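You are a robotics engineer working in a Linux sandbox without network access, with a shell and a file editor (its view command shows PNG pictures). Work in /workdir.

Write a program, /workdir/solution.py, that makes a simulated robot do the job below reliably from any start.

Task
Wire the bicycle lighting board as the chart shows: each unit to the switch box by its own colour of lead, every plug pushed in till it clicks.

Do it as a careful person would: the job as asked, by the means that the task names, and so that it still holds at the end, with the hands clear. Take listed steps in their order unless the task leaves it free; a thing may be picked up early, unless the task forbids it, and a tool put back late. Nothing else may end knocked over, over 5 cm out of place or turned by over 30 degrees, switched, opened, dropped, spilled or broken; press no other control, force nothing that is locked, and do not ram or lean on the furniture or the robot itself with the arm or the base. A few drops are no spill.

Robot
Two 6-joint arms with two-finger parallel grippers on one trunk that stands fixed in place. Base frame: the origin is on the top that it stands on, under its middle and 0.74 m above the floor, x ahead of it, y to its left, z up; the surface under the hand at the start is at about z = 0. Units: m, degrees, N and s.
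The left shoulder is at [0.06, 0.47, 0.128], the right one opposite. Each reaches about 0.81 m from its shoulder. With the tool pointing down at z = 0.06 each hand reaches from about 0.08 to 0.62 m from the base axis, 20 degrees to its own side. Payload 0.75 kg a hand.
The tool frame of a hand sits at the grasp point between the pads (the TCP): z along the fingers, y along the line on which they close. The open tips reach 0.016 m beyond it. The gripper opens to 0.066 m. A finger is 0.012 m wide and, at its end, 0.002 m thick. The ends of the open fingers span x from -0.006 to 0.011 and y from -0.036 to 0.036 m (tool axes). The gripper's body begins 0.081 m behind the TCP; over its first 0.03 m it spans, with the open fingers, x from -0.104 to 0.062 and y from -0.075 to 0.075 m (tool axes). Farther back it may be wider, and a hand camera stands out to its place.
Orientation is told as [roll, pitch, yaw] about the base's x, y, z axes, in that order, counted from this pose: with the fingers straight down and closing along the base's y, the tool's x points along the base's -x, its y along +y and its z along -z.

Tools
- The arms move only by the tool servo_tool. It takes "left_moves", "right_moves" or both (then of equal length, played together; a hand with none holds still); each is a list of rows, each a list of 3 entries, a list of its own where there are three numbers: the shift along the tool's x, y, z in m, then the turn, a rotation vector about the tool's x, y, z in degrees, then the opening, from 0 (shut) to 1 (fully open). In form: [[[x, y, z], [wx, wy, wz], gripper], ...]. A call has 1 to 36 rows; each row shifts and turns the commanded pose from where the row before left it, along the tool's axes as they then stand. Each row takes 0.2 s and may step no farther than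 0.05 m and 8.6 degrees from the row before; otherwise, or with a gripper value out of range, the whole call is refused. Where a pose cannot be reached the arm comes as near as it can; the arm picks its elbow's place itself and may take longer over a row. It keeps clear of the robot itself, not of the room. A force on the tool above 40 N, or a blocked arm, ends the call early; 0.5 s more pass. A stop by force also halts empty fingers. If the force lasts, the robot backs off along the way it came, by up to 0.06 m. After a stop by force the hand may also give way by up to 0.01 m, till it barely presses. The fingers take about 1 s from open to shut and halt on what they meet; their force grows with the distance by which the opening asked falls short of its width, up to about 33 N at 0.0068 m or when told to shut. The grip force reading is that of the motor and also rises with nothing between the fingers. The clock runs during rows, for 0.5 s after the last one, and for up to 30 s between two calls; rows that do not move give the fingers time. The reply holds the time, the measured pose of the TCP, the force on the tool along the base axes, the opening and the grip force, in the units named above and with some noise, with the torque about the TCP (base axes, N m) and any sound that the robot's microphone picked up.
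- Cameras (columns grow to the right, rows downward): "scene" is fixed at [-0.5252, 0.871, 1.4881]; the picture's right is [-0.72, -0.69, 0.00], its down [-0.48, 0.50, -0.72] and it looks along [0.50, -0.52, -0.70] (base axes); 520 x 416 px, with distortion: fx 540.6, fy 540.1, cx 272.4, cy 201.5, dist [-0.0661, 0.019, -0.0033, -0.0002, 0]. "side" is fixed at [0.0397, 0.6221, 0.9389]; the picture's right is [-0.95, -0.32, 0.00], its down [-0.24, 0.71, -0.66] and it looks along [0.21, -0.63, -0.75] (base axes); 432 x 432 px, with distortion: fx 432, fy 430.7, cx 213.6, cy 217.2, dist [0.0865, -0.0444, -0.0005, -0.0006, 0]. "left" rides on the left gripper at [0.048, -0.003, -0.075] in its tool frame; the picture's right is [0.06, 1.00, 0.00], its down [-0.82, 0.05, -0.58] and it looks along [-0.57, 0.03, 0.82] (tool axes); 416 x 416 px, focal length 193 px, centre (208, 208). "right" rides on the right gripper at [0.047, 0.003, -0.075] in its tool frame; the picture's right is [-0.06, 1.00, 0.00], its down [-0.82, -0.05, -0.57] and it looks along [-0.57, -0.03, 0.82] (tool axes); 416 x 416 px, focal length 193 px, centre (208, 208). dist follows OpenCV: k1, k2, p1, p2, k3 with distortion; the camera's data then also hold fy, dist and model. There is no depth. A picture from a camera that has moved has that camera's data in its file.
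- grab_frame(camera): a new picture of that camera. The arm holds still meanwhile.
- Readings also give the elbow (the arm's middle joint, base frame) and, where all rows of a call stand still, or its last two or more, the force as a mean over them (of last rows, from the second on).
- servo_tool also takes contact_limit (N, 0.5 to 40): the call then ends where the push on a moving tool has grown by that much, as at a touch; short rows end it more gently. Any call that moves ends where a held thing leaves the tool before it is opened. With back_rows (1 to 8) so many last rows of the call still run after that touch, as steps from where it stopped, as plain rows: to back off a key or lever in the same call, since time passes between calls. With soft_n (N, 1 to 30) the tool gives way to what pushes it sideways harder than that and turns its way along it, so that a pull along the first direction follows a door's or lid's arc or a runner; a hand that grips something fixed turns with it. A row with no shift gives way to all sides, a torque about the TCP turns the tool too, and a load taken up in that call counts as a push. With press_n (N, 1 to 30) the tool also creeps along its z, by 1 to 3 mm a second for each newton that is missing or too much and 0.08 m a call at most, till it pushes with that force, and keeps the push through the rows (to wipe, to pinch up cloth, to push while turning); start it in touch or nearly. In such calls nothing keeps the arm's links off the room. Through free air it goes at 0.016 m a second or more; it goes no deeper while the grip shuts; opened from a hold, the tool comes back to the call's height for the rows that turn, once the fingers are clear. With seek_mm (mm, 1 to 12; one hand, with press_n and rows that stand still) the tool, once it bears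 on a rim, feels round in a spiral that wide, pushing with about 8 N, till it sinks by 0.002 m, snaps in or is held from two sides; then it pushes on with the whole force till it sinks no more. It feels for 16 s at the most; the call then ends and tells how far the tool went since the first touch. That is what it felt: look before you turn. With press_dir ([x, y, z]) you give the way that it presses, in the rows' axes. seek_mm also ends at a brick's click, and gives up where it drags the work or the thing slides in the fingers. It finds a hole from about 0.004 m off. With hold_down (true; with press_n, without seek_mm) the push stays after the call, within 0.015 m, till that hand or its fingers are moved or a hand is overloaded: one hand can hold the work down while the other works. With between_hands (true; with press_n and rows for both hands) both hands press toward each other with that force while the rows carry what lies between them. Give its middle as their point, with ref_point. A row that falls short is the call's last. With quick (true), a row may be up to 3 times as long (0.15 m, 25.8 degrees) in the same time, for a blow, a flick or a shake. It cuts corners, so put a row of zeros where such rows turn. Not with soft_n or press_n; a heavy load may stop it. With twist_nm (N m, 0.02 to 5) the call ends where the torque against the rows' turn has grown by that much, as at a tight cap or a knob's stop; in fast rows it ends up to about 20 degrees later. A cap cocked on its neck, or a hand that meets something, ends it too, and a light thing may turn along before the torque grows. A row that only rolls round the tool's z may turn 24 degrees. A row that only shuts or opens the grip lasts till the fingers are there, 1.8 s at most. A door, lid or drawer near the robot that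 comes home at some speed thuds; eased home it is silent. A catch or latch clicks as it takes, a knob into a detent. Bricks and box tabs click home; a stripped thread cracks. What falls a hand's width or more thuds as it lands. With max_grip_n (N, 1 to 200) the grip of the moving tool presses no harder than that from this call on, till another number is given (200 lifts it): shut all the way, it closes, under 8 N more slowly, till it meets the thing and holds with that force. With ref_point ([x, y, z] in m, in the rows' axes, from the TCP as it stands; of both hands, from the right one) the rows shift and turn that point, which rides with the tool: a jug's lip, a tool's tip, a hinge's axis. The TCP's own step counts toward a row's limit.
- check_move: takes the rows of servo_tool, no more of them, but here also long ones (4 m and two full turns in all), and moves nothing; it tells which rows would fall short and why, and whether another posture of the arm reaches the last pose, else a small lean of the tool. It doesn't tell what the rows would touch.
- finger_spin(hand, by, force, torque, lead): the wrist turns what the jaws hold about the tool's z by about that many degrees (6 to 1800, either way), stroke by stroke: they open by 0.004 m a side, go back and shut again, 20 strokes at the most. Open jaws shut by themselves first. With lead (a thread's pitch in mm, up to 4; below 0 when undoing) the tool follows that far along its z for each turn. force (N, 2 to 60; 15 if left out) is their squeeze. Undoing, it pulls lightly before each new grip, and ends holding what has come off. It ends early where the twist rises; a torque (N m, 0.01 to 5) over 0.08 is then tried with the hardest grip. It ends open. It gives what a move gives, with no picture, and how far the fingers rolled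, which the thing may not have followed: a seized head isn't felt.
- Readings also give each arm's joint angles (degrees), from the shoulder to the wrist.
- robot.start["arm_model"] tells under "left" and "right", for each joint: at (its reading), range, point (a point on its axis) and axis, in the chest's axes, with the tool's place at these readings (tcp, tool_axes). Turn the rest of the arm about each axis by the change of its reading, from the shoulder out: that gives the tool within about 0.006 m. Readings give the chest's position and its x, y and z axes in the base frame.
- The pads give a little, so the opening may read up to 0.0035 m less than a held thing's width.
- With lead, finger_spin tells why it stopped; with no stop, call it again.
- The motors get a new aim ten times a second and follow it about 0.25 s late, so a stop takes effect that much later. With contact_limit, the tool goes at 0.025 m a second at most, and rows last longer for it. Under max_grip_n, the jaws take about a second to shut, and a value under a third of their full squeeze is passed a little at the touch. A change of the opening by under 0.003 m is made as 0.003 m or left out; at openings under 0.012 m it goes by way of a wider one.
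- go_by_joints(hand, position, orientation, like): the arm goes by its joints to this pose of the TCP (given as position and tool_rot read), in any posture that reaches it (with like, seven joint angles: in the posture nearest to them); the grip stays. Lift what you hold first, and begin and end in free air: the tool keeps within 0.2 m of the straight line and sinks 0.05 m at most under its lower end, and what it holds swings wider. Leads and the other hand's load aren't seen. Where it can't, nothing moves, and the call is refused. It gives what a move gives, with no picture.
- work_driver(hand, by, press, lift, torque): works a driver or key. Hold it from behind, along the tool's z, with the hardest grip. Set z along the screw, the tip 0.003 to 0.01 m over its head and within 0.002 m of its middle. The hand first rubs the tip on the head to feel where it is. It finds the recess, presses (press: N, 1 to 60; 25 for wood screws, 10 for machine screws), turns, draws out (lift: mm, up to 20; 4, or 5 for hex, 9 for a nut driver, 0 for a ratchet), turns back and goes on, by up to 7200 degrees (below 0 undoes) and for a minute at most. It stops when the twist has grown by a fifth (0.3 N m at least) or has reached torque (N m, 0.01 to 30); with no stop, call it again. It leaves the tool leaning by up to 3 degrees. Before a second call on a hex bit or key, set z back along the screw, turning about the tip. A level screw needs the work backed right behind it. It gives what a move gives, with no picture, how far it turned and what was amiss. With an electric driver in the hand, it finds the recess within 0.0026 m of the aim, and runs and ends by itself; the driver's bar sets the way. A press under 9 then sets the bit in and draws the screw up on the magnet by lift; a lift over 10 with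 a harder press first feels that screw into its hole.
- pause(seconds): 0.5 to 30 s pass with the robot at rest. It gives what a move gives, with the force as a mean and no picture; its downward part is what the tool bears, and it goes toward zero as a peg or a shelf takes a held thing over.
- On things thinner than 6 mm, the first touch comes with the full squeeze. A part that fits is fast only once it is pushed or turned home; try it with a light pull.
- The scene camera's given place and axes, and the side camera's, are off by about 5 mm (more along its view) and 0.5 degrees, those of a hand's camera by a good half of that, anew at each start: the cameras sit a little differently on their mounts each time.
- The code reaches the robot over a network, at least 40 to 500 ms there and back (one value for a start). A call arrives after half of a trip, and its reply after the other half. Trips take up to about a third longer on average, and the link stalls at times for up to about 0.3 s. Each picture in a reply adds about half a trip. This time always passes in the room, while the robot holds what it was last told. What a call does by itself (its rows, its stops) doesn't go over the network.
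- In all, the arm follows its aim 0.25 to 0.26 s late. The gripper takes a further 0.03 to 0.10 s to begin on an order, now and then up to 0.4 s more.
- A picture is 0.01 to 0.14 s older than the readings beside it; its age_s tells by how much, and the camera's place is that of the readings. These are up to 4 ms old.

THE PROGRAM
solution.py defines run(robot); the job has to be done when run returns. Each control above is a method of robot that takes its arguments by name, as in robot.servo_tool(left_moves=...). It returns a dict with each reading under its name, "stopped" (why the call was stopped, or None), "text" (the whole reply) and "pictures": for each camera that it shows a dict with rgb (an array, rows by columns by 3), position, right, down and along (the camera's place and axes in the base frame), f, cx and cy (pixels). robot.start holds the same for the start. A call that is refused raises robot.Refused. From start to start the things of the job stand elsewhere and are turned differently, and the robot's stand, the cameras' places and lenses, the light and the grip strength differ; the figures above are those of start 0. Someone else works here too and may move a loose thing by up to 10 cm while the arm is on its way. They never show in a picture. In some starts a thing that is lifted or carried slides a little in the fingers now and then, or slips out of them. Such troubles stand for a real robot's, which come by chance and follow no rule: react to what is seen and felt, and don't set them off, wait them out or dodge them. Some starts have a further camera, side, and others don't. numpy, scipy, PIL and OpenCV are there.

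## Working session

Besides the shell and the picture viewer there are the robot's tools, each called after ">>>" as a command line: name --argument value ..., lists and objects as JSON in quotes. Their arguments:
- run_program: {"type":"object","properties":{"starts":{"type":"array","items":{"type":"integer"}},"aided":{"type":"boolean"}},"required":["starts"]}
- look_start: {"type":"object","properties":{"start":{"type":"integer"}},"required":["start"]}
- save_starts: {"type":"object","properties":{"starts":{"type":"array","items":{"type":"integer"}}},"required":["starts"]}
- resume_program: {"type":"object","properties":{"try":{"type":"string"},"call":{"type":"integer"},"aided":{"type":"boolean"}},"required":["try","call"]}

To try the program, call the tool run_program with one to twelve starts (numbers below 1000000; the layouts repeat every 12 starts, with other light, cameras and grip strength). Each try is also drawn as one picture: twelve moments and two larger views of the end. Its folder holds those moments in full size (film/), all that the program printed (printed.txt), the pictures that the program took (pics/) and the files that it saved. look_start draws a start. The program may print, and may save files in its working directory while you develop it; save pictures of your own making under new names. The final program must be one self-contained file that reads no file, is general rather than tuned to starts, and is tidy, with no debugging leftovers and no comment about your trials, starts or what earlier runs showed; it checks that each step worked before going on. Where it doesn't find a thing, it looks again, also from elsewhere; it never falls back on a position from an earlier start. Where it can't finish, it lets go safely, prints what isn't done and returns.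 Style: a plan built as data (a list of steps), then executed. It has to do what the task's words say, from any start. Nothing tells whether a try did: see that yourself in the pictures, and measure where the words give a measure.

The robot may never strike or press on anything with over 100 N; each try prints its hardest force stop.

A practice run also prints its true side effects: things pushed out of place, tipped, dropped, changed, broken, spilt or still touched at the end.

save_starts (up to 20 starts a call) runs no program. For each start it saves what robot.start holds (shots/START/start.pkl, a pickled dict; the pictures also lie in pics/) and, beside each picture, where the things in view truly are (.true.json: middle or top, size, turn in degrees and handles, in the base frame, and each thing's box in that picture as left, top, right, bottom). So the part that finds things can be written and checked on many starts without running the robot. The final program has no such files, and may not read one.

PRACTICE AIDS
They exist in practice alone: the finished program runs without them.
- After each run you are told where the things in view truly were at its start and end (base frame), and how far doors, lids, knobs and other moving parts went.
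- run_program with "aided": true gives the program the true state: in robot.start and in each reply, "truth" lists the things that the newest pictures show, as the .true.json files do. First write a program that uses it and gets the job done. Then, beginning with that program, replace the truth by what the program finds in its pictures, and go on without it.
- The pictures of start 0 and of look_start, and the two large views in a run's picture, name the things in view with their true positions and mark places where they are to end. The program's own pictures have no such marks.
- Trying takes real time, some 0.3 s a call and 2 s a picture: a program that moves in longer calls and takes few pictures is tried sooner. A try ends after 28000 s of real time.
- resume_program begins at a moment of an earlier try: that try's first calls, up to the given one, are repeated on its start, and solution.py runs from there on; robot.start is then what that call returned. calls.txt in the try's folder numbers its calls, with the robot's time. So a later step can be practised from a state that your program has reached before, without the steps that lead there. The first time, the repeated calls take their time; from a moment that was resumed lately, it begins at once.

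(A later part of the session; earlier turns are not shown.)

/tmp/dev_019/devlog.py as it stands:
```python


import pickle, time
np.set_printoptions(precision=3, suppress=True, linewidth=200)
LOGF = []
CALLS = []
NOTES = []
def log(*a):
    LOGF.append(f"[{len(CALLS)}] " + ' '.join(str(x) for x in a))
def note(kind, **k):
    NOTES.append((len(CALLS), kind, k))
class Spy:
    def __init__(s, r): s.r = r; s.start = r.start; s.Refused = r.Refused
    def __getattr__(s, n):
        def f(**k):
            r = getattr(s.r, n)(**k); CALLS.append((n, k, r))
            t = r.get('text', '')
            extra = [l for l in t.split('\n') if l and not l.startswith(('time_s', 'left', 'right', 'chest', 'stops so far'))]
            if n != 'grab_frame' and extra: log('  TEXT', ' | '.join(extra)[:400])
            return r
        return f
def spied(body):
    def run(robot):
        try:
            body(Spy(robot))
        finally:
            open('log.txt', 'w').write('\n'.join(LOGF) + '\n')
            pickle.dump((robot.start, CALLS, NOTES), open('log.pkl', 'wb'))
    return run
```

>>> run_program --starts '[1200,2401,3602,4803,6004,7205,8406,9607,10808,12009,13210,14411]'

```text
start 1200: the program ran to its end; ended at 828 s after 577 calls; force stops 0; side effects: none; picture: runs/025_start1200/film.png
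truly, at the start (base frame, m): blue lead middle [0.184, 0.035, 0.004]; blue plug middle [0.279, 0.079, 0.006], turned 98.0 degrees; blue plug middle [0.286, 0.015, 0.006], turned 98.0 degrees; black lead middle [0.263, 0.034, 0.003]; black plug middle [0.367, 0.021, 0.006], turned 65.0 degrees; black plug middle [0.34, -0.037, 0.006], turned 65.0 degrees; white lead middle [0.237, -0.114, 0.003]; white plug middle [0.338, -0.141, 0.006], turned 57.0 degrees; white plug middle [0.303, -0.195, 0.006], turned 57.0 degrees; yellow lead middle [0.202, -0.274, 0.003]; yellow plug middle [0.305, -0.254, 0.006], turned 83.0 degrees; yellow plug middle [0.297, -0.318, 0.006], turned 83.0 degrees; red lead middle [0.261, -0.452, 0.003]; red plug middle [0.359, -0.419, 0.006], turned 91.0 degrees; red plug middle [0.36, -0.483, 0.006], turned 91.0 degrees; thumb lever middle [0.246, 0.386, 0.056], turned to -0.0 degrees (shut 0.0, open 24.0)
truly, at the end (base frame, m): blue lead middle [0.33, -0.3, 0.023]; blue plug middle [0.4, -0.375, 0.045], turned 90.0 degrees; blue plug middle [0.4, -0.191, 0.045], turned 90.0 degrees; black lead middle [0.309, -0.01, 0.022]; black plug middle [0.4, 0.06, 0.045], turned 91.0 degrees; black plug middle [0.4, -0.083, 0.045], turned 90.0 degrees; white lead middle [0.332, -0.341, 0.024]; white plug middle [0.4, -0.445, 0.045], turned 90.0 degrees; white plug middle [0.4, -0.227, 0.045], turned 90.0 degrees; yellow lead middle [0.309, -0.225, 0.022]; yellow plug middle [0.4, -0.155, 0.045], turned 90.0 degrees; yellow plug middle [0.4, -0.3, 0.045], turned 90.0 degrees; red lead middle [0.322, -0.055, 0.026]; red plug middle [0.4, -0.119, 0.045], turned 90.0 degrees; red plug middle [0.4, -0.015, 0.045], turned 90.0 degrees; thumb lever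 middle [0.246, 0.386, 0.056], turned to -0.0 degrees (shut 0.0, open 24.0)
truly, parts that move: thumb lever turns from 0 (shut) to 24 (open) degrees: -0 at the start, -0 to -0 on the way, -0 at the end

start 2401: the program ran to its end; ended at 827 s after 580 calls; force stops 0; side effects: none; picture: runs/025_start2401/film.png
truly, at the start (base frame, m): blue lead middle [0.189, -0.001, 0.003]; blue plug middle [0.282, 0.046, 0.006], turned 99.0 degrees; blue plug middle [0.291, -0.018, 0.006], turned 99.0 degrees; black lead middle [0.186, -0.102, 0.003]; black plug middle [0.282, -0.061, 0.006], turned 99.0 degrees; black plug middle [0.287, -0.124, 0.006], turned 94.0 degrees; white lead middle [0.18, -0.195, 0.003]; white plug middle [0.273, -0.164, 0.006], turned 90.0 degrees; white plug middle [0.285, -0.226, 0.006], turned 87.0 degrees; yellow lead middle [0.233, -0.316, 0.003]; yellow plug middle [0.322, -0.261, 0.006], turned 104.0 degrees; yellow plug middle [0.337, -0.323, 0.006], turned 104.0 degrees; red lead middle [0.271, -0.404, 0.003]; red plug middle [0.374, -0.386, 0.006], turned 82.0 degrees; red plug middle [0.365, -0.449, 0.006], turned 82.0 degrees; bell leaflet middle [0.572, 0.37, 0.133], turned -90.0 degrees
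truly, at the end (base frame, m): blue lead middle [0.329, -0.299, 0.025]; blue plug middle [0.4, -0.375, 0.046], turned 90.0 degrees; blue plug middle [0.4, -0.191, 0.046], turned 90.0 degrees; black lead middle [0.308, -0.011, 0.023]; black plug middle [0.4, 0.06, 0.046], turned 91.0 degrees; black plug middle [0.4, -0.083, 0.045], turned 91.0 degrees; white lead middle [0.333, -0.342, 0.025]; white plug middle [0.4, -0.445, 0.045], turned 91.0 degrees; white plug middle [0.4, -0.227, 0.045], turned 90.0 degrees; yellow lead middle [0.309, -0.225, 0.022]; yellow plug middle [0.4, -0.155, 0.045], turned 90.0 degrees; yellow plug middle [0.4, -0.3, 0.045], turned 90.0 degrees; red lead middle [0.32, -0.057, 0.027]; red plug middle [0.4, -0.119, 0.045], turned 90.0 degrees; red plug middle [0.4, -0.015, 0.046], turned 89.0 degrees; bell leaflet middle [0.572, 0.37, 0.133], turned -90.0 degrees

start 3602: the program ran to its end; ended at 867 s after 575 calls; force stops 0; side effects: none; picture: runs/025_start3602/film.png
truly, at the start (base frame, m): blue lead middle [0.218, 0.015, 0.003]; blue plug middle [0.311, 0.061, 0.006], turned 98.0 degrees; blue plug middle [0.32, -0.002, 0.006], turned 98.0 degrees; black lead middle [0.195, -0.099, 0.003]; black plug middle [0.287, -0.048, 0.006], turned 101.0 degrees; black plug middle [0.299, -0.111, 0.006], turned 101.0 degrees; white lead middle [0.237, -0.214, 0.003]; white plug middle [0.332, -0.17, 0.006], turned 97.0 degrees; white plug middle [0.34, -0.233, 0.006], turned 97.0 degrees; yellow lead middle [0.179, -0.318, 0.003]; yellow plug middle [0.265, -0.259, 0.006], turned 107.0 degrees; yellow plug middle [0.284, -0.321, 0.006], turned 106.0 degrees; red lead middle [0.257, -0.331, 0.004]; red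 plug middle [0.35, -0.283, 0.006], turned 100.0 degrees; red plug middle [0.361, -0.347, 0.006], turned 100.0 degrees; thumb lever middle [0.246, 0.386, 0.056], turned to -0.0 degrees (shut 0.0, open 24.0)
truly, at the end (base frame, m): blue lead middle [0.329, -0.298, 0.023]; blue plug middle [0.4, -0.375, 0.045], turned 90.0 degrees; blue plug middle [0.4, -0.191, 0.045], turned 90.0 degrees; black lead middle [0.308, -0.009, 0.025]; black plug middle [0.4, 0.06, 0.046], turned 90.0 degrees; black plug middle [0.4, -0.083, 0.045], turned 90.0 degrees; white lead middle [0.322, -0.333, 0.022]; white plug middle [0.4, -0.227, 0.045], turned 90.0 degrees; white plug middle [0.4, -0.445, 0.045], turned 90.0 degrees; yellow lead middle [0.321, -0.227, 0.03]; yellow plug middle [0.4, -0.3, 0.045], turned 90.0 degrees; yellow plug middle [0.4, -0.155, 0.045], turned 90.0 degrees; red lead middle [0.321, -0.057, 0.028]; red plug middle [0.4, -0.119, 0.045], turned 90.0 degrees; red plug middle [0.4, -0.015, 0.045], turned 90.0 degrees; thumb lever middle [0.246, 0.386, 0.056], turned to -0.0 degrees (shut 0.0, open 24.0)
truly, parts that move: thumb lever turns from 0 (shut) to 24 (open) degrees: -0 at the start, -0 to -0 on the way, -0 at the end

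start 4803: the program ran to its end; ended at 978 s after 593 calls; force stops 0; side effects: none; picture: runs/025_start4803/film.png
truly, at the start (base frame, m): blue lead middle [0.167, 0.05, 0.003]; blue plug middle [0.27, 0.037, 0.006], turned 65.0 degrees; blue plug middle [0.243, -0.021, 0.006], turned 65.0 degrees; black lead middle [0.268, -0.105, 0.003]; black plug middle [0.362, -0.061, 0.006], turned 97.0 degrees; black plug middle [0.37, -0.124, 0.006], turned 97.0 degrees; white lead middle [0.231, -0.206, 0.003]; white plug middle [0.324, -0.159, 0.006], turned 99.0 degrees; white plug middle [0.334, -0.222, 0.006], turned 99.0 degrees; yellow lead middle [0.193, -0.29, 0.003]; yellow plug middle [0.292, -0.256, 0.006], turned 91.0 degrees; yellow plug middle [0.293, -0.32, 0.006], turned 91.0 degrees; red lead middle [0.265, -0.331, 0.004]; red plug middle [0.364, -0.296, 0.006], turned 93.0 degrees; red plug middle [0.364, -0.36, 0.006], turned 94.0 degrees; thumb lever middle [0.246, 0.386, 0.056], turned to -0.0 degrees (shut 0.0, open 24.0)
truly, at the end (base frame, m): blue lead middle [0.325, -0.296, 0.023]; blue plug middle [0.4, -0.375, 0.045], turned 90.0 degrees; blue plug middle [0.4, -0.191, 0.045], turned 90.0 degrees; black lead middle [0.308, -0.011, 0.023]; black plug middle [0.4, 0.06, 0.045], turned 92.0 degrees; black plug middle [0.4, -0.083, 0.045], turned 90.0 degrees; white lead middle [0.332, -0.342, 0.023]; white plug middle [0.4, -0.445, 0.045], turned 90.0 degrees; white plug middle [0.4, -0.227, 0.045], turned 90.0 degrees; yellow lead middle [0.309, -0.225, 0.022]; yellow plug middle [0.4, -0.155, 0.045], turned 90.0 degrees; yellow plug middle [0.4, -0.3, 0.045], turned 90.0 degrees; red lead middle [0.319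, -0.059, 0.026]; red plug middle [0.4, -0.119, 0.044], turned 90.0 degrees; red plug middle [0.4, -0.015, 0.045], turned 91.0 degrees; thumb lever middle [0.246, 0.386, 0.056], turned to -0.0 degrees (shut 0.0, open 24.0)
truly, parts that move: thumb lever turns from 0 (shut) to 24 (open) degrees: -0 at the start, -0 to -0 on the way, -0 at the end

start 6004: the program ran to its end; ended at 910 s after 570 calls; force stops 0; side effects: none; picture: runs/025_start6004/film.png
truly, at the start (base frame, m): blue lead middle [0.23, 0.018, 0.003]; blue plug middle [0.312, 0.083, 0.006], turned 111.0 degrees; blue plug middle [0.334, 0.023, 0.006], turned 111.0 degrees; black lead middle [0.182, -0.098, 0.003]; black plug middle [0.276, -0.052, 0.006], turned 98.0 degrees; black plug middle [0.285, -0.116, 0.006], turned 97.0 degrees; white lead middle [0.263, -0.162, 0.003]; white plug middle [0.367, -0.147, 0.006], turned 80.0 degrees; white plug middle [0.356, -0.21, 0.006], turned 80.0 degrees; yellow lead middle [0.177, -0.3, 0.003]; yellow plug middle [0.271, -0.255, 0.006], turned 98.0 degrees; yellow plug middle [0.279, -0.318, 0.006], turned 98.0 degrees; red lead middle [0.258, -0.385, 0.003]; red plug middle [0.359, -0.359, 0.006], turned 87.0 degrees; red plug middle [0.355, -0.423, 0.006], turned 87.0 degrees; bell leaflet middle [0.572, 0.37, 0.133], turned -90.0 degrees
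truly, at the end (base frame, m): blue lead middle [0.329, -0.3, 0.023]; blue plug middle [0.4, -0.375, 0.045], turned 90.0 degrees; blue plug middle [0.4, -0.191, 0.045], turned 90.0 degrees; black lead middle [0.308, -0.009, 0.023]; black plug middle [0.4, 0.06, 0.045], turned 90.0 degrees; black plug middle [0.4, -0.083, 0.045], turned 90.0 degrees; white lead middle [0.334, -0.343, 0.024]; white plug middle [0.4, -0.445, 0.045], turned 90.0 degrees; white plug middle [0.4, -0.227, 0.045], turned 90.0 degrees; yellow lead middle [0.309, -0.224, 0.021]; yellow plug middle [0.4, -0.155, 0.045], turned 90.0 degrees; yellow plug middle [0.4, -0.3, 0.044], turned 90.0 degrees; red lead middle [0.324, -0.051, 0.026]; red plug middle [0.4, -0.119, 0.045], turned 90.0 degrees; red plug middle [0.4, -0.015, 0.046], turned 89.0 degrees; bell leaflet middle [0.572, 0.37, 0.133], turned -90.0 degrees

start 7205: the program ran to its end; ended at 815 s after 559 calls; force stops 0; side effects: none; picture: runs/025_start7205/film.png
truly, at the start (base frame, m): blue lead middle [0.204, 0.059, 0.003]; blue plug middle [0.306, 0.041, 0.006], turned 62.0 degrees; blue plug middle [0.276, -0.016, 0.006], turned 62.0 degrees; black lead middle [0.261, -0.098, 0.003]; black plug middle [0.345, -0.036, 0.006], turned 108.0 degrees; black plug middle [0.365, -0.097, 0.006], turned 109.0 degrees; white lead middle [0.19, -0.172, 0.003]; white plug middle [0.292, -0.149, 0.006], turned 86.0 degrees; white plug middle [0.285, -0.212, 0.006], turned 83.0 degrees; yellow lead middle [0.183, -0.287, 0.003]; yellow plug middle [0.279, -0.247, 0.006], turned 95.0 degrees; yellow plug middle [0.284, -0.31, 0.006], turned 95.0 degrees; red lead middle [0.262, -0.431, 0.003]; red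 plug middle [0.366, -0.424, 0.006], turned 76.0 degrees; red plug middle [0.351, -0.486, 0.006], turned 76.0 degrees; thumb lever middle [0.246, 0.386, 0.056], turned to -0.0 degrees (shut 0.0, open 24.0)
truly, at the end (base frame, m): blue lead middle [0.329, -0.299, 0.023]; blue plug middle [0.4, -0.375, 0.045], turned 90.0 degrees; blue plug middle [0.4, -0.191, 0.045], turned 90.0 degrees; black lead middle [0.308, -0.009, 0.023]; black plug middle [0.4, 0.06, 0.045], turned 90.0 degrees; black plug middle [0.4, -0.083, 0.045], turned 90.0 degrees; white lead middle [0.331, -0.341, 0.024]; white plug middle [0.4, -0.445, 0.045], turned 90.0 degrees; white plug middle [0.4, -0.227, 0.045], turned 90.0 degrees; yellow lead middle [0.31, -0.225, 0.022]; yellow plug middle [0.4, -0.155, 0.045], turned 90.0 degrees; yellow plug middle [0.4, -0.3, 0.045], turned 90.0 degrees; red lead middle [0.32, -0.056, 0.026]; red plug middle [0.4, -0.119, 0.045], turned 90.0 degrees; red plug middle [0.4, -0.015, 0.045], turned 90.0 degrees; thumb lever middle [0.246, 0.386, 0.056], turned to -0.0 degrees (shut 0.0, open 24.0)
truly, parts that move: thumb lever turns from 0 (shut) to 24 (open) degrees: -0 at the start, -0 to -0 on the way, -0 at the end

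start 8406: the program ran to its end; ended at 1091 s after 778 calls; force stops 0; side effects: none; picture: runs/025_start8406/film.png
truly, at the start (base frame, m): blue lead middle [0.215, 0.1, 0.003]; blue plug middle [0.319, 0.092, 0.006], turned 68.0 degrees; blue plug middle [0.295, 0.033, 0.006], turned 68.0 degrees; black lead middle [0.217, -0.078, 0.003]; black plug middle [0.315, -0.043, 0.006], turned 92.0 degrees; black plug middle [0.317, -0.107, 0.006], turned 92.0 degrees; white lead middle [0.234, -0.181, 0.003]; white plug middle [0.335, -0.155, 0.006], turned 86.0 degrees; white plug middle [0.331, -0.219, 0.006], turned 86.0 degrees; yellow lead middle [0.213, -0.263, 0.003]; yellow plug middle [0.317, -0.263, 0.006], turned 72.0 degrees; yellow plug middle [0.297, -0.324, 0.006], turned 72.0 degrees; red lead middle [0.275, -0.423, 0.003]; red plug middle [0.375, -0.394, 0.006], turned 88.0 degrees; red plug middle [0.373, -0.458, 0.006], turned 88.0 degrees; thumb lever middle [0.246, 0.386, 0.056], turned to -0.0 degrees (shut 0.0, open 24.0)
truly, at the end (base frame, m): blue lead middle [0.325, -0.297, 0.023]; blue plug middle [0.4, -0.375, 0.045], turned 90.0 degrees; blue plug middle [0.4, -0.191, 0.045], turned 90.0 degrees; black lead middle [0.312, 0.001, 0.023]; black plug middle [0.399, 0.06, 0.044], turned 91.0 degrees; black plug middle [0.4, -0.083, 0.045], turned 90.0 degrees; white lead middle [0.328, -0.34, 0.025]; white plug middle [0.4, -0.445, 0.046], turned 91.0 degrees; white plug middle [0.4, -0.227, 0.045], turned 90.0 degrees; yellow lead middle [0.309, -0.225, 0.021]; yellow plug middle [0.4, -0.155, 0.045], turned 90.0 degrees; yellow plug middle [0.4, -0.3, 0.045], turned 90.0 degrees; red lead middle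 [0.323, -0.058, 0.024]; red plug middle [0.4, -0.119, 0.045], turned 90.0 degrees; red plug middle [0.4, -0.015, 0.045], turned 90.0 degrees; thumb lever middle [0.246, 0.386, 0.056], turned to -0.0 degrees (shut 0.0, open 24.0)
truly, parts that move: thumb lever turns from 0 (shut) to 24 (open) degrees: -0 at the start, -0 to -0 on the way, -0 at the end

start 9607: the program ran to its end; ended at 1248 s after 675 calls; force stops 0; side effects: none; picture: runs/025_start9607/film.png
truly, at the start (base frame, m): blue lead middle [0.282, 0.092, 0.003]; blue plug middle [0.384, 0.07, 0.006], turned 60.0 degrees; blue plug middle [0.352, 0.015, 0.006], turned 60.0 degrees; black lead middle [0.241, -0.037, 0.003]; black plug middle [0.342, -0.064, 0.006], turned 57.0 degrees; black plug middle [0.307, -0.118, 0.006], turned 57.0 degrees; white lead middle [0.325, -0.191, 0.003]; white plug middle [0.424, -0.158, 0.006], turned 90.0 degrees; white plug middle [0.424, -0.222, 0.006], turned 90.0 degrees; yellow lead middle [0.215, -0.181, 0.003]; yellow plug middle [0.318, -0.193, 0.006], turned 65.0 degrees; yellow plug middle [0.291, -0.252, 0.006], turned 65.0 degrees; red lead middle [0.278, -0.404, 0.003]; red plug middle [0.382, -0.404, 0.006], turned 72.0 degrees; red plug middle [0.363, -0.465, 0.006], turned 72.0 degrees; thumb lever middle [0.296, 0.386, 0.056], turned to -0.0 degrees (shut 0.0, open 24.0)
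truly, at the end (base frame, m): blue lead middle [0.38, -0.297, 0.023]; blue plug middle [0.45, -0.375, 0.045], turned 90.0 degrees; blue plug middle [0.45, -0.191, 0.045], turned 90.0 degrees; black lead middle [0.358, -0.009, 0.024]; black plug middle [0.45, 0.06, 0.045], turned 90.0 degrees; black plug middle [0.45, -0.083, 0.044], turned 90.0 degrees; white lead middle [0.391, -0.348, 0.021]; white plug middle [0.45, -0.445, 0.045], turned 90.0 degrees; white plug middle [0.45, -0.227, 0.045], turned 90.0 degrees; yellow lead middle [0.376, -0.232, 0.03]; yellow plug middle [0.45, -0.155, 0.045], turned -90.0 degrees; yellow plug middle [0.45, -0.3, 0.045], turned -90.0 degrees; red lead middle [0.372, -0.054, 0.026]; red plug middle [0.45, -0.119, 0.044], turned 90.0 degrees; red plug middle [0.45, -0.015, 0.046], turned 90.0 degrees; thumb lever middle [0.296, 0.386, 0.056], turned to -0.0 degrees (shut 0.0, open 24.0)
truly, parts that move: thumb lever turns from 0 (shut) to 24 (open) degrees: -0 at the start, -0 to -0 on the way, -0 at the end

start 10808: the program ran to its end; ended at 932 s after 655 calls; force stops 0; side effects: none; picture: runs/025_start10808/film.png
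truly, at the start (base frame, m): blue lead middle [0.133, -0.02, 0.003]; blue plug middle [0.235, -0.001, 0.006], turned 83.0 degrees; blue plug middle [0.228, -0.064, 0.006], turned 83.0 degrees; black lead middle [0.247, -0.075, 0.003]; black plug middle [0.343, -0.035, 0.006], turned 94.0 degrees; black plug middle [0.348, -0.099, 0.006], turned 94.0 degrees; white lead middle [0.265, -0.171, 0.003]; white plug middle [0.367, -0.147, 0.006], turned 85.0 degrees; white plug middle [0.362, -0.211, 0.006], turned 85.0 degrees; yellow lead middle [0.176, -0.316, 0.003]; yellow plug middle [0.259, -0.253, 0.006], turned 110.0 degrees; yellow plug middle [0.281, -0.313, 0.006], turned 110.0 degrees; red lead middle [0.255, -0.452, 0.003]; red plug middle [0.327, -0.376, 0.006], turned 118.0 degrees; red plug middle [0.358, -0.433, 0.006], turned 118.0 degrees; bell leaflet middle [0.572, 0.37, 0.133], turned -90.0 degrees
truly, at the end (base frame, m): blue lead middle [0.328, -0.298, 0.023]; blue plug middle [0.4, -0.375, 0.045], turned 90.0 degrees; blue plug middle [0.4, -0.191, 0.045], turned 90.0 degrees; black lead middle [0.308, -0.01, 0.023]; black plug middle [0.4, 0.06, 0.045], turned 90.0 degrees; black plug middle [0.4, -0.083, 0.045], turned 90.0 degrees; white lead middle [0.322, -0.336, 0.025]; white plug middle [0.4, -0.227, 0.045], turned 90.0 degrees; white plug middle [0.4, -0.445, 0.045], turned 90.0 degrees; yellow lead middle [0.31, -0.225, 0.022]; yellow plug middle [0.4, -0.155, 0.045], turned 90.0 degrees; yellow plug middle [0.4, -0.3, 0.045], turned 90.0 degrees; red lead middle [0.321, -0.055, 0.027]; red plug middle [0.4, -0.119, 0.045], turned 90.0 degrees; red plug middle [0.4, -0.015, 0.045], turned 90.0 degrees; bell leaflet middle [0.572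, 0.37, 0.133], turned -90.0 degrees

start 12009: the program ran to its end; ended at 948 s after 635 calls; force stops 0; side effects: none; picture: runs/025_start12009/film.png
truly, at the start (base frame, m): blue lead middle [0.32, 0.067, 0.003]; blue plug middle [0.42, 0.095, 0.006], turned 88.0 degrees; blue plug middle [0.417, 0.031, 0.006], turned 88.0 degrees; black lead middle [0.268, -0.031, 0.003]; black plug middle [0.37, -0.051, 0.006], turned 61.0 degrees; black plug middle [0.339, -0.107, 0.006], turned 61.0 degrees; white lead middle [0.309, -0.17, 0.004]; white plug middle [0.409, -0.139, 0.006], turned 85.0 degrees; white plug middle [0.403, -0.203, 0.006], turned 85.0 degrees; yellow lead middle [0.25, -0.262, 0.004]; yellow plug middle [0.331, -0.195, 0.006], turned 114.0 degrees; yellow plug middle [0.353, -0.255, 0.006], turned 108.0 degrees; red lead middle [0.3, -0.323, 0.003]; red plug middle [0.404, -0.323, 0.006], turned 72.0 degrees; red plug middle [0.385, -0.384, 0.006], turned 72.0 degrees; thumb lever middle [0.296, 0.386, 0.056], turned to -0.0 degrees (shut 0.0, open 24.0)
truly, at the end (base frame, m): blue lead middle [0.375, -0.294, 0.025]; blue plug middle [0.45, -0.375, 0.045], turned 90.0 degrees; blue plug middle [0.45, -0.191, 0.045], turned 90.0 degrees; black lead middle [0.359, -0.004, 0.024]; black plug middle [0.45, 0.06, 0.044], turned 90.0 degrees; black plug middle [0.45, -0.083, 0.045], turned 90.0 degrees; white lead middle [0.382, -0.342, 0.026]; white plug middle [0.45, -0.445, 0.045], turned 89.0 degrees; white plug middle [0.45, -0.227, 0.045], turned 90.0 degrees; yellow lead middle [0.374, -0.256, 0.028]; yellow plug middle [0.45, -0.155, 0.044], turned 90.0 degrees; yellow plug middle [0.45, -0.3, 0.045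], turned 90.0 degrees; red lead middle [0.37, -0.065, 0.025]; red plug middle [0.45, -0.119, 0.045], turned 90.0 degrees; red plug middle [0.45, -0.015, 0.045], turned 90.0 degrees; thumb lever middle [0.296, 0.386, 0.056], turned to -0.0 degrees (shut 0.0, open 24.0)
truly, parts that move: thumb lever turns from 0 (shut) to 24 (open) degrees: -0 at the start, -0 to -0 on the way, -0 at the end

start 13210: the program ran to its end; ended at 1078 s after 706 calls; force stops 0; side effects: none; picture: runs/025_start13210/film.png
truly, at the start (base frame, m): blue lead middle [0.161, -0.03, 0.003]; blue plug middle [0.263, -0.011, 0.006], turned 83.0 degrees; blue plug middle [0.255, -0.074, 0.006], turned 83.0 degrees; black lead middle [0.255, -0.094, 0.003]; black plug middle [0.346, -0.042, 0.006], turned 102.0 degrees; black plug middle [0.358, -0.104, 0.006], turned 100.0 degrees; white lead middle [0.253, -0.158, 0.004]; white plug middle [0.357, -0.168, 0.006], turned 70.0 degrees; white plug middle [0.333, -0.227, 0.006], turned 65.0 degrees; yellow lead middle [0.195, -0.315, 0.003]; yellow plug middle [0.294, -0.285, 0.006], turned 89.0 degrees; yellow plug middle [0.294, -0.349, 0.006], turned 89.0 degrees; red lead middle [0.261, -0.486, 0.003]; red plug middle [0.329, -0.406, 0.006], turned 122.0 degrees; red plug middle [0.362, -0.461, 0.006], turned 122.0 degrees; thumb lever middle [0.246, 0.386, 0.056], turned to -0.0 degrees (shut 0.0, open 24.0)
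truly, at the end (base frame, m): blue lead middle [0.324, -0.295, 0.022]; blue plug middle [0.4, -0.375, 0.045], turned 90.0 degrees; blue plug middle [0.4, -0.191, 0.045], turned 90.0 degrees; black lead middle [0.309, -0.011, 0.022]; black plug middle [0.4, 0.06, 0.045], turned 90.0 degrees; black plug middle [0.4, -0.083, 0.045], turned 90.0 degrees; white lead middle [0.33, -0.34, 0.024]; white plug middle [0.4, -0.445, 0.045], turned 90.0 degrees; white plug middle [0.4, -0.227, 0.045], turned 90.0 degrees; yellow lead middle [0.309, -0.224, 0.021]; yellow plug middle [0.4, -0.155, 0.044], turned 90.0 degrees; yellow plug middle [0.4, -0.3, 0.044], turned 90.0 degrees; red lead middle [0.321, -0.054, 0.026]; red plug middle [0.4, -0.119, 0.045], turned 90.0 degrees; red plug middle [0.4, -0.015, 0.045], turned 90.0 degrees; thumb lever middle [0.246, 0.386, 0.056], turned to -0.0 degrees (shut 0.0, open 24.0)
truly, parts that move: thumb lever turns from 0 (shut) to 24 (open) degrees: -0 at the start, -0 to -0 on the way, -0 at the end

start 14411: the program ran to its end; ended at 1008 s after 614 calls; force stops 0; side effects: none; picture: runs/025_start14411/film.png
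truly, at the start (base frame, m): blue lead middle [0.215, 0.018, 0.003]; blue plug middle [0.293, 0.087, 0.006], turned 114.0 degrees; blue plug middle [0.319, 0.028, 0.006], turned 114.0 degrees; black lead middle [0.244, -0.106, 0.003]; black plug middle [0.332, -0.049, 0.006], turned 105.0 degrees; black plug middle [0.348, -0.111, 0.006], turned 105.0 degrees; white lead middle [0.192, -0.183, 0.003]; white plug middle [0.293, -0.158, 0.006], turned 88.0 degrees; white plug middle [0.289, -0.222, 0.006], turned 86.0 degrees; yellow lead middle [0.273, -0.315, 0.003]; yellow plug middle [0.373, -0.284, 0.006], turned 89.0 degrees; yellow plug middle [0.372, -0.348, 0.006], turned 89.0 degrees; red lead middle [0.258, -0.468, 0.003]; red plug middle [0.351, -0.421, 0.006], turned 98.0 degrees; red plug middle [0.36, -0.485, 0.006], turned 98.0 degrees; bell leaflet middle [0.572, 0.37, 0.133], turned -90.0 degrees
truly, at the end (base frame, m): blue lead middle [0.326, -0.296, 0.023]; blue plug middle [0.4, -0.375, 0.045], turned 90.0 degrees; blue plug middle [0.4, -0.191, 0.045], turned 90.0 degrees; black lead middle [0.31, -0.004, 0.025]; black plug middle [0.4, 0.06, 0.045], turned 90.0 degrees; black plug middle [0.4, -0.083, 0.045], turned 90.0 degrees; white lead middle [0.331, -0.341, 0.024]; white plug middle [0.4, -0.445, 0.045], turned 90.0 degrees; white plug middle [0.4, -0.227, 0.045], turned 90.0 degrees; yellow lead middle [0.309, -0.225, 0.022]; yellow plug middle [0.4, -0.155, 0.045], turned 90.0 degrees; yellow plug middle [0.4, -0.3, 0.045], turned 90.0 degrees; red lead middle [0.324, -0.055, 0.024]; red plug middle [0.4, -0.119, 0.045], turned 89.0 degrees; red plug middle [0.4, -0.015, 0.045], turned 90.0 degrees; bell leaflet middle [0.572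, 0.37, 0.133], turned -90.0 degrees
```

```bash
cd /workdir/dev; python3 summ.py '025_*'
```

```text
025_start10808 blayerebluwh snaps 10 19/15 17 19/15 17 15 15 13 15 15 15 | hand max x 3.9 rise 5.5 min score 0.34
     196 TROUBLE a white plug is no longer where it was
     519 TUG white [-272.   23.] -70
     538 TROUBLE the white lead had to be drawn clear
025_start1200 blareyebluwh snaps 10 19 19 17 19/14 15 17 17 15 19 15 | hand max x 2.5 rise 4.9 min score 0.23
025_start12009 rewhyeblubla snaps 10 19 19 13! 25/24 17 15 19 15 17 19 19 | hand max x 2.5 rise 6.4 min score 0.23
025_start13210 blareyebluwh snaps 10 17 19 15 15 15 15 15 17 17 13 | hand max x 2.8 rise 7.0 min score 0.19
     54 TROUBLE a white plug is no longer where it was
025_start14411 reyeblublawh snaps 10 19 19 19 17 17 17 19 19 17 17/13 | hand max x 2.2 rise 6.1 min score 0.30
025_start2401 blareyebluwh snaps 10 15 19 19 17 17 17 19 19/13 19 17 | hand max x 4.6 rise 5.5 min score 0.21
025_start3602 blarewhyeblu snaps 10 17 17 19 17 17 17 15 17 17 13 | hand max x 3.4 rise 5.5 min score 0.18
025_start4803 blareyebluwh snaps 10 19 15 15 19 15 17 15 13 17 13 | hand max x 2.9 rise 4.1 min score 0.21
025_start6004 blareyebluwh snaps 10 17 17 19 17 17 17 17 17 15 17 | hand max x 2.1 rise 4.6 min score 0.18
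025_start7205 blareyebluwh snaps 10 19 13 19 15 17 17 17 19 13 13 | hand max x 3.0 rise 4.4 min score 0.23
025_start8406 reyeblublawh snaps 10 19 19 17 17 19 17 19 19 19 19/21 | hand max x 3.5 rise 4.1 min score 0.30
     110 TUG white [-150.  -52.] -2
     129 TROUBLE the white lead had to be drawn clear
     166 TUG white [-247.   22.] 1
     185 TROUBLE the white lead had to be drawn clear
025_start9607 blarewhyeblu snaps 10 19/22 19 15 19/19 17 19 19 15 19 19 | hand max x 4.1 rise 7.7 min score 0.29
```

```bash
cd /workdir; ls; ls dev; cat dev/final.sh dev/build.sh; wc -l dev/p*.py
```

```text
dev
pics
runs
shots
solution.py
start0
a.png
b.png
ba.py
ba_004_start1.pkl
ba_004_start2.pkl
ba_004_start7.pkl
base.py
brief.py
build.sh
cal_004_start1.pkl
cal_004_start2.pkl
cal_004_start7.pkl
calls.py
common.py
devlog.py
e0.py
e1.py
e2.py
e20.py
e21.py
e22.py
e3.py
e30.py
e4.py
e5.py
e6.py
f1.py
f2.py
final.sh
fit.py
fric.py
g_004_start1.pkl
g_004_start2.pkl
g_004_start7.pkl
kba.py
kba_004_start1.pkl
kba_004_start2.pkl
kba_004_start7.pkl
last.sh
lib.py
m_left.png
m_right.png
m_scene.png
mont.py
mosaic.py
old_p4.py
old_p5.py
ortho_004_start1.png
ortho_004_start2.png
ortho_004_start7.png
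p1_geom.py
p2_board.py
p3_plugs.py
p4_ground.py
p5_hand.py
p6_job.py
pics.py
sfm.py
summ.py
t0.py
t1.py
t10.py
t11.py
t12.py
t13.py
t14.py
t15.py
t16.py
t17.py
t18.py
t19.py
t2.py
t20.py
t21.py
t22.py
t23.py
t24.py
t25.py
t26.py
t27.py
t3.py
t4.py
t5.py
t6.py
t7.py
t8.py
t9.py
tr_004_start1.pkl
tr_004_start2.pkl
tr_004_start7.pkl
#!/bin/bash
# builds the final solution.py without the logging lines
cd /workdir
cat dev/p[0-9]*_*.py | grep -vE "^\s*(log|note)\(|^\s*trace( =|\.append)" > solution.py
python3 -c "import ast;ast.parse(open('solution.py').read())"
#!/bin/bash
# usage: build.sh experiment.py
cd /workdir
cat dev/p[0-9]*_*.py dev/devlog.py $1 > solution.py
echo "run = spied(run)" >> solution.py
python3 -c "import ast;ast.parse(open('solution.py').read())"
  160 dev/p1_geom.py
  169 dev/p2_board.py
  118 dev/p3_plugs.py
  111 dev/p4_ground.py
  198 dev/p5_hand.py
  571 dev/p6_job.py
   15 dev/pics.py
 1342 total
```

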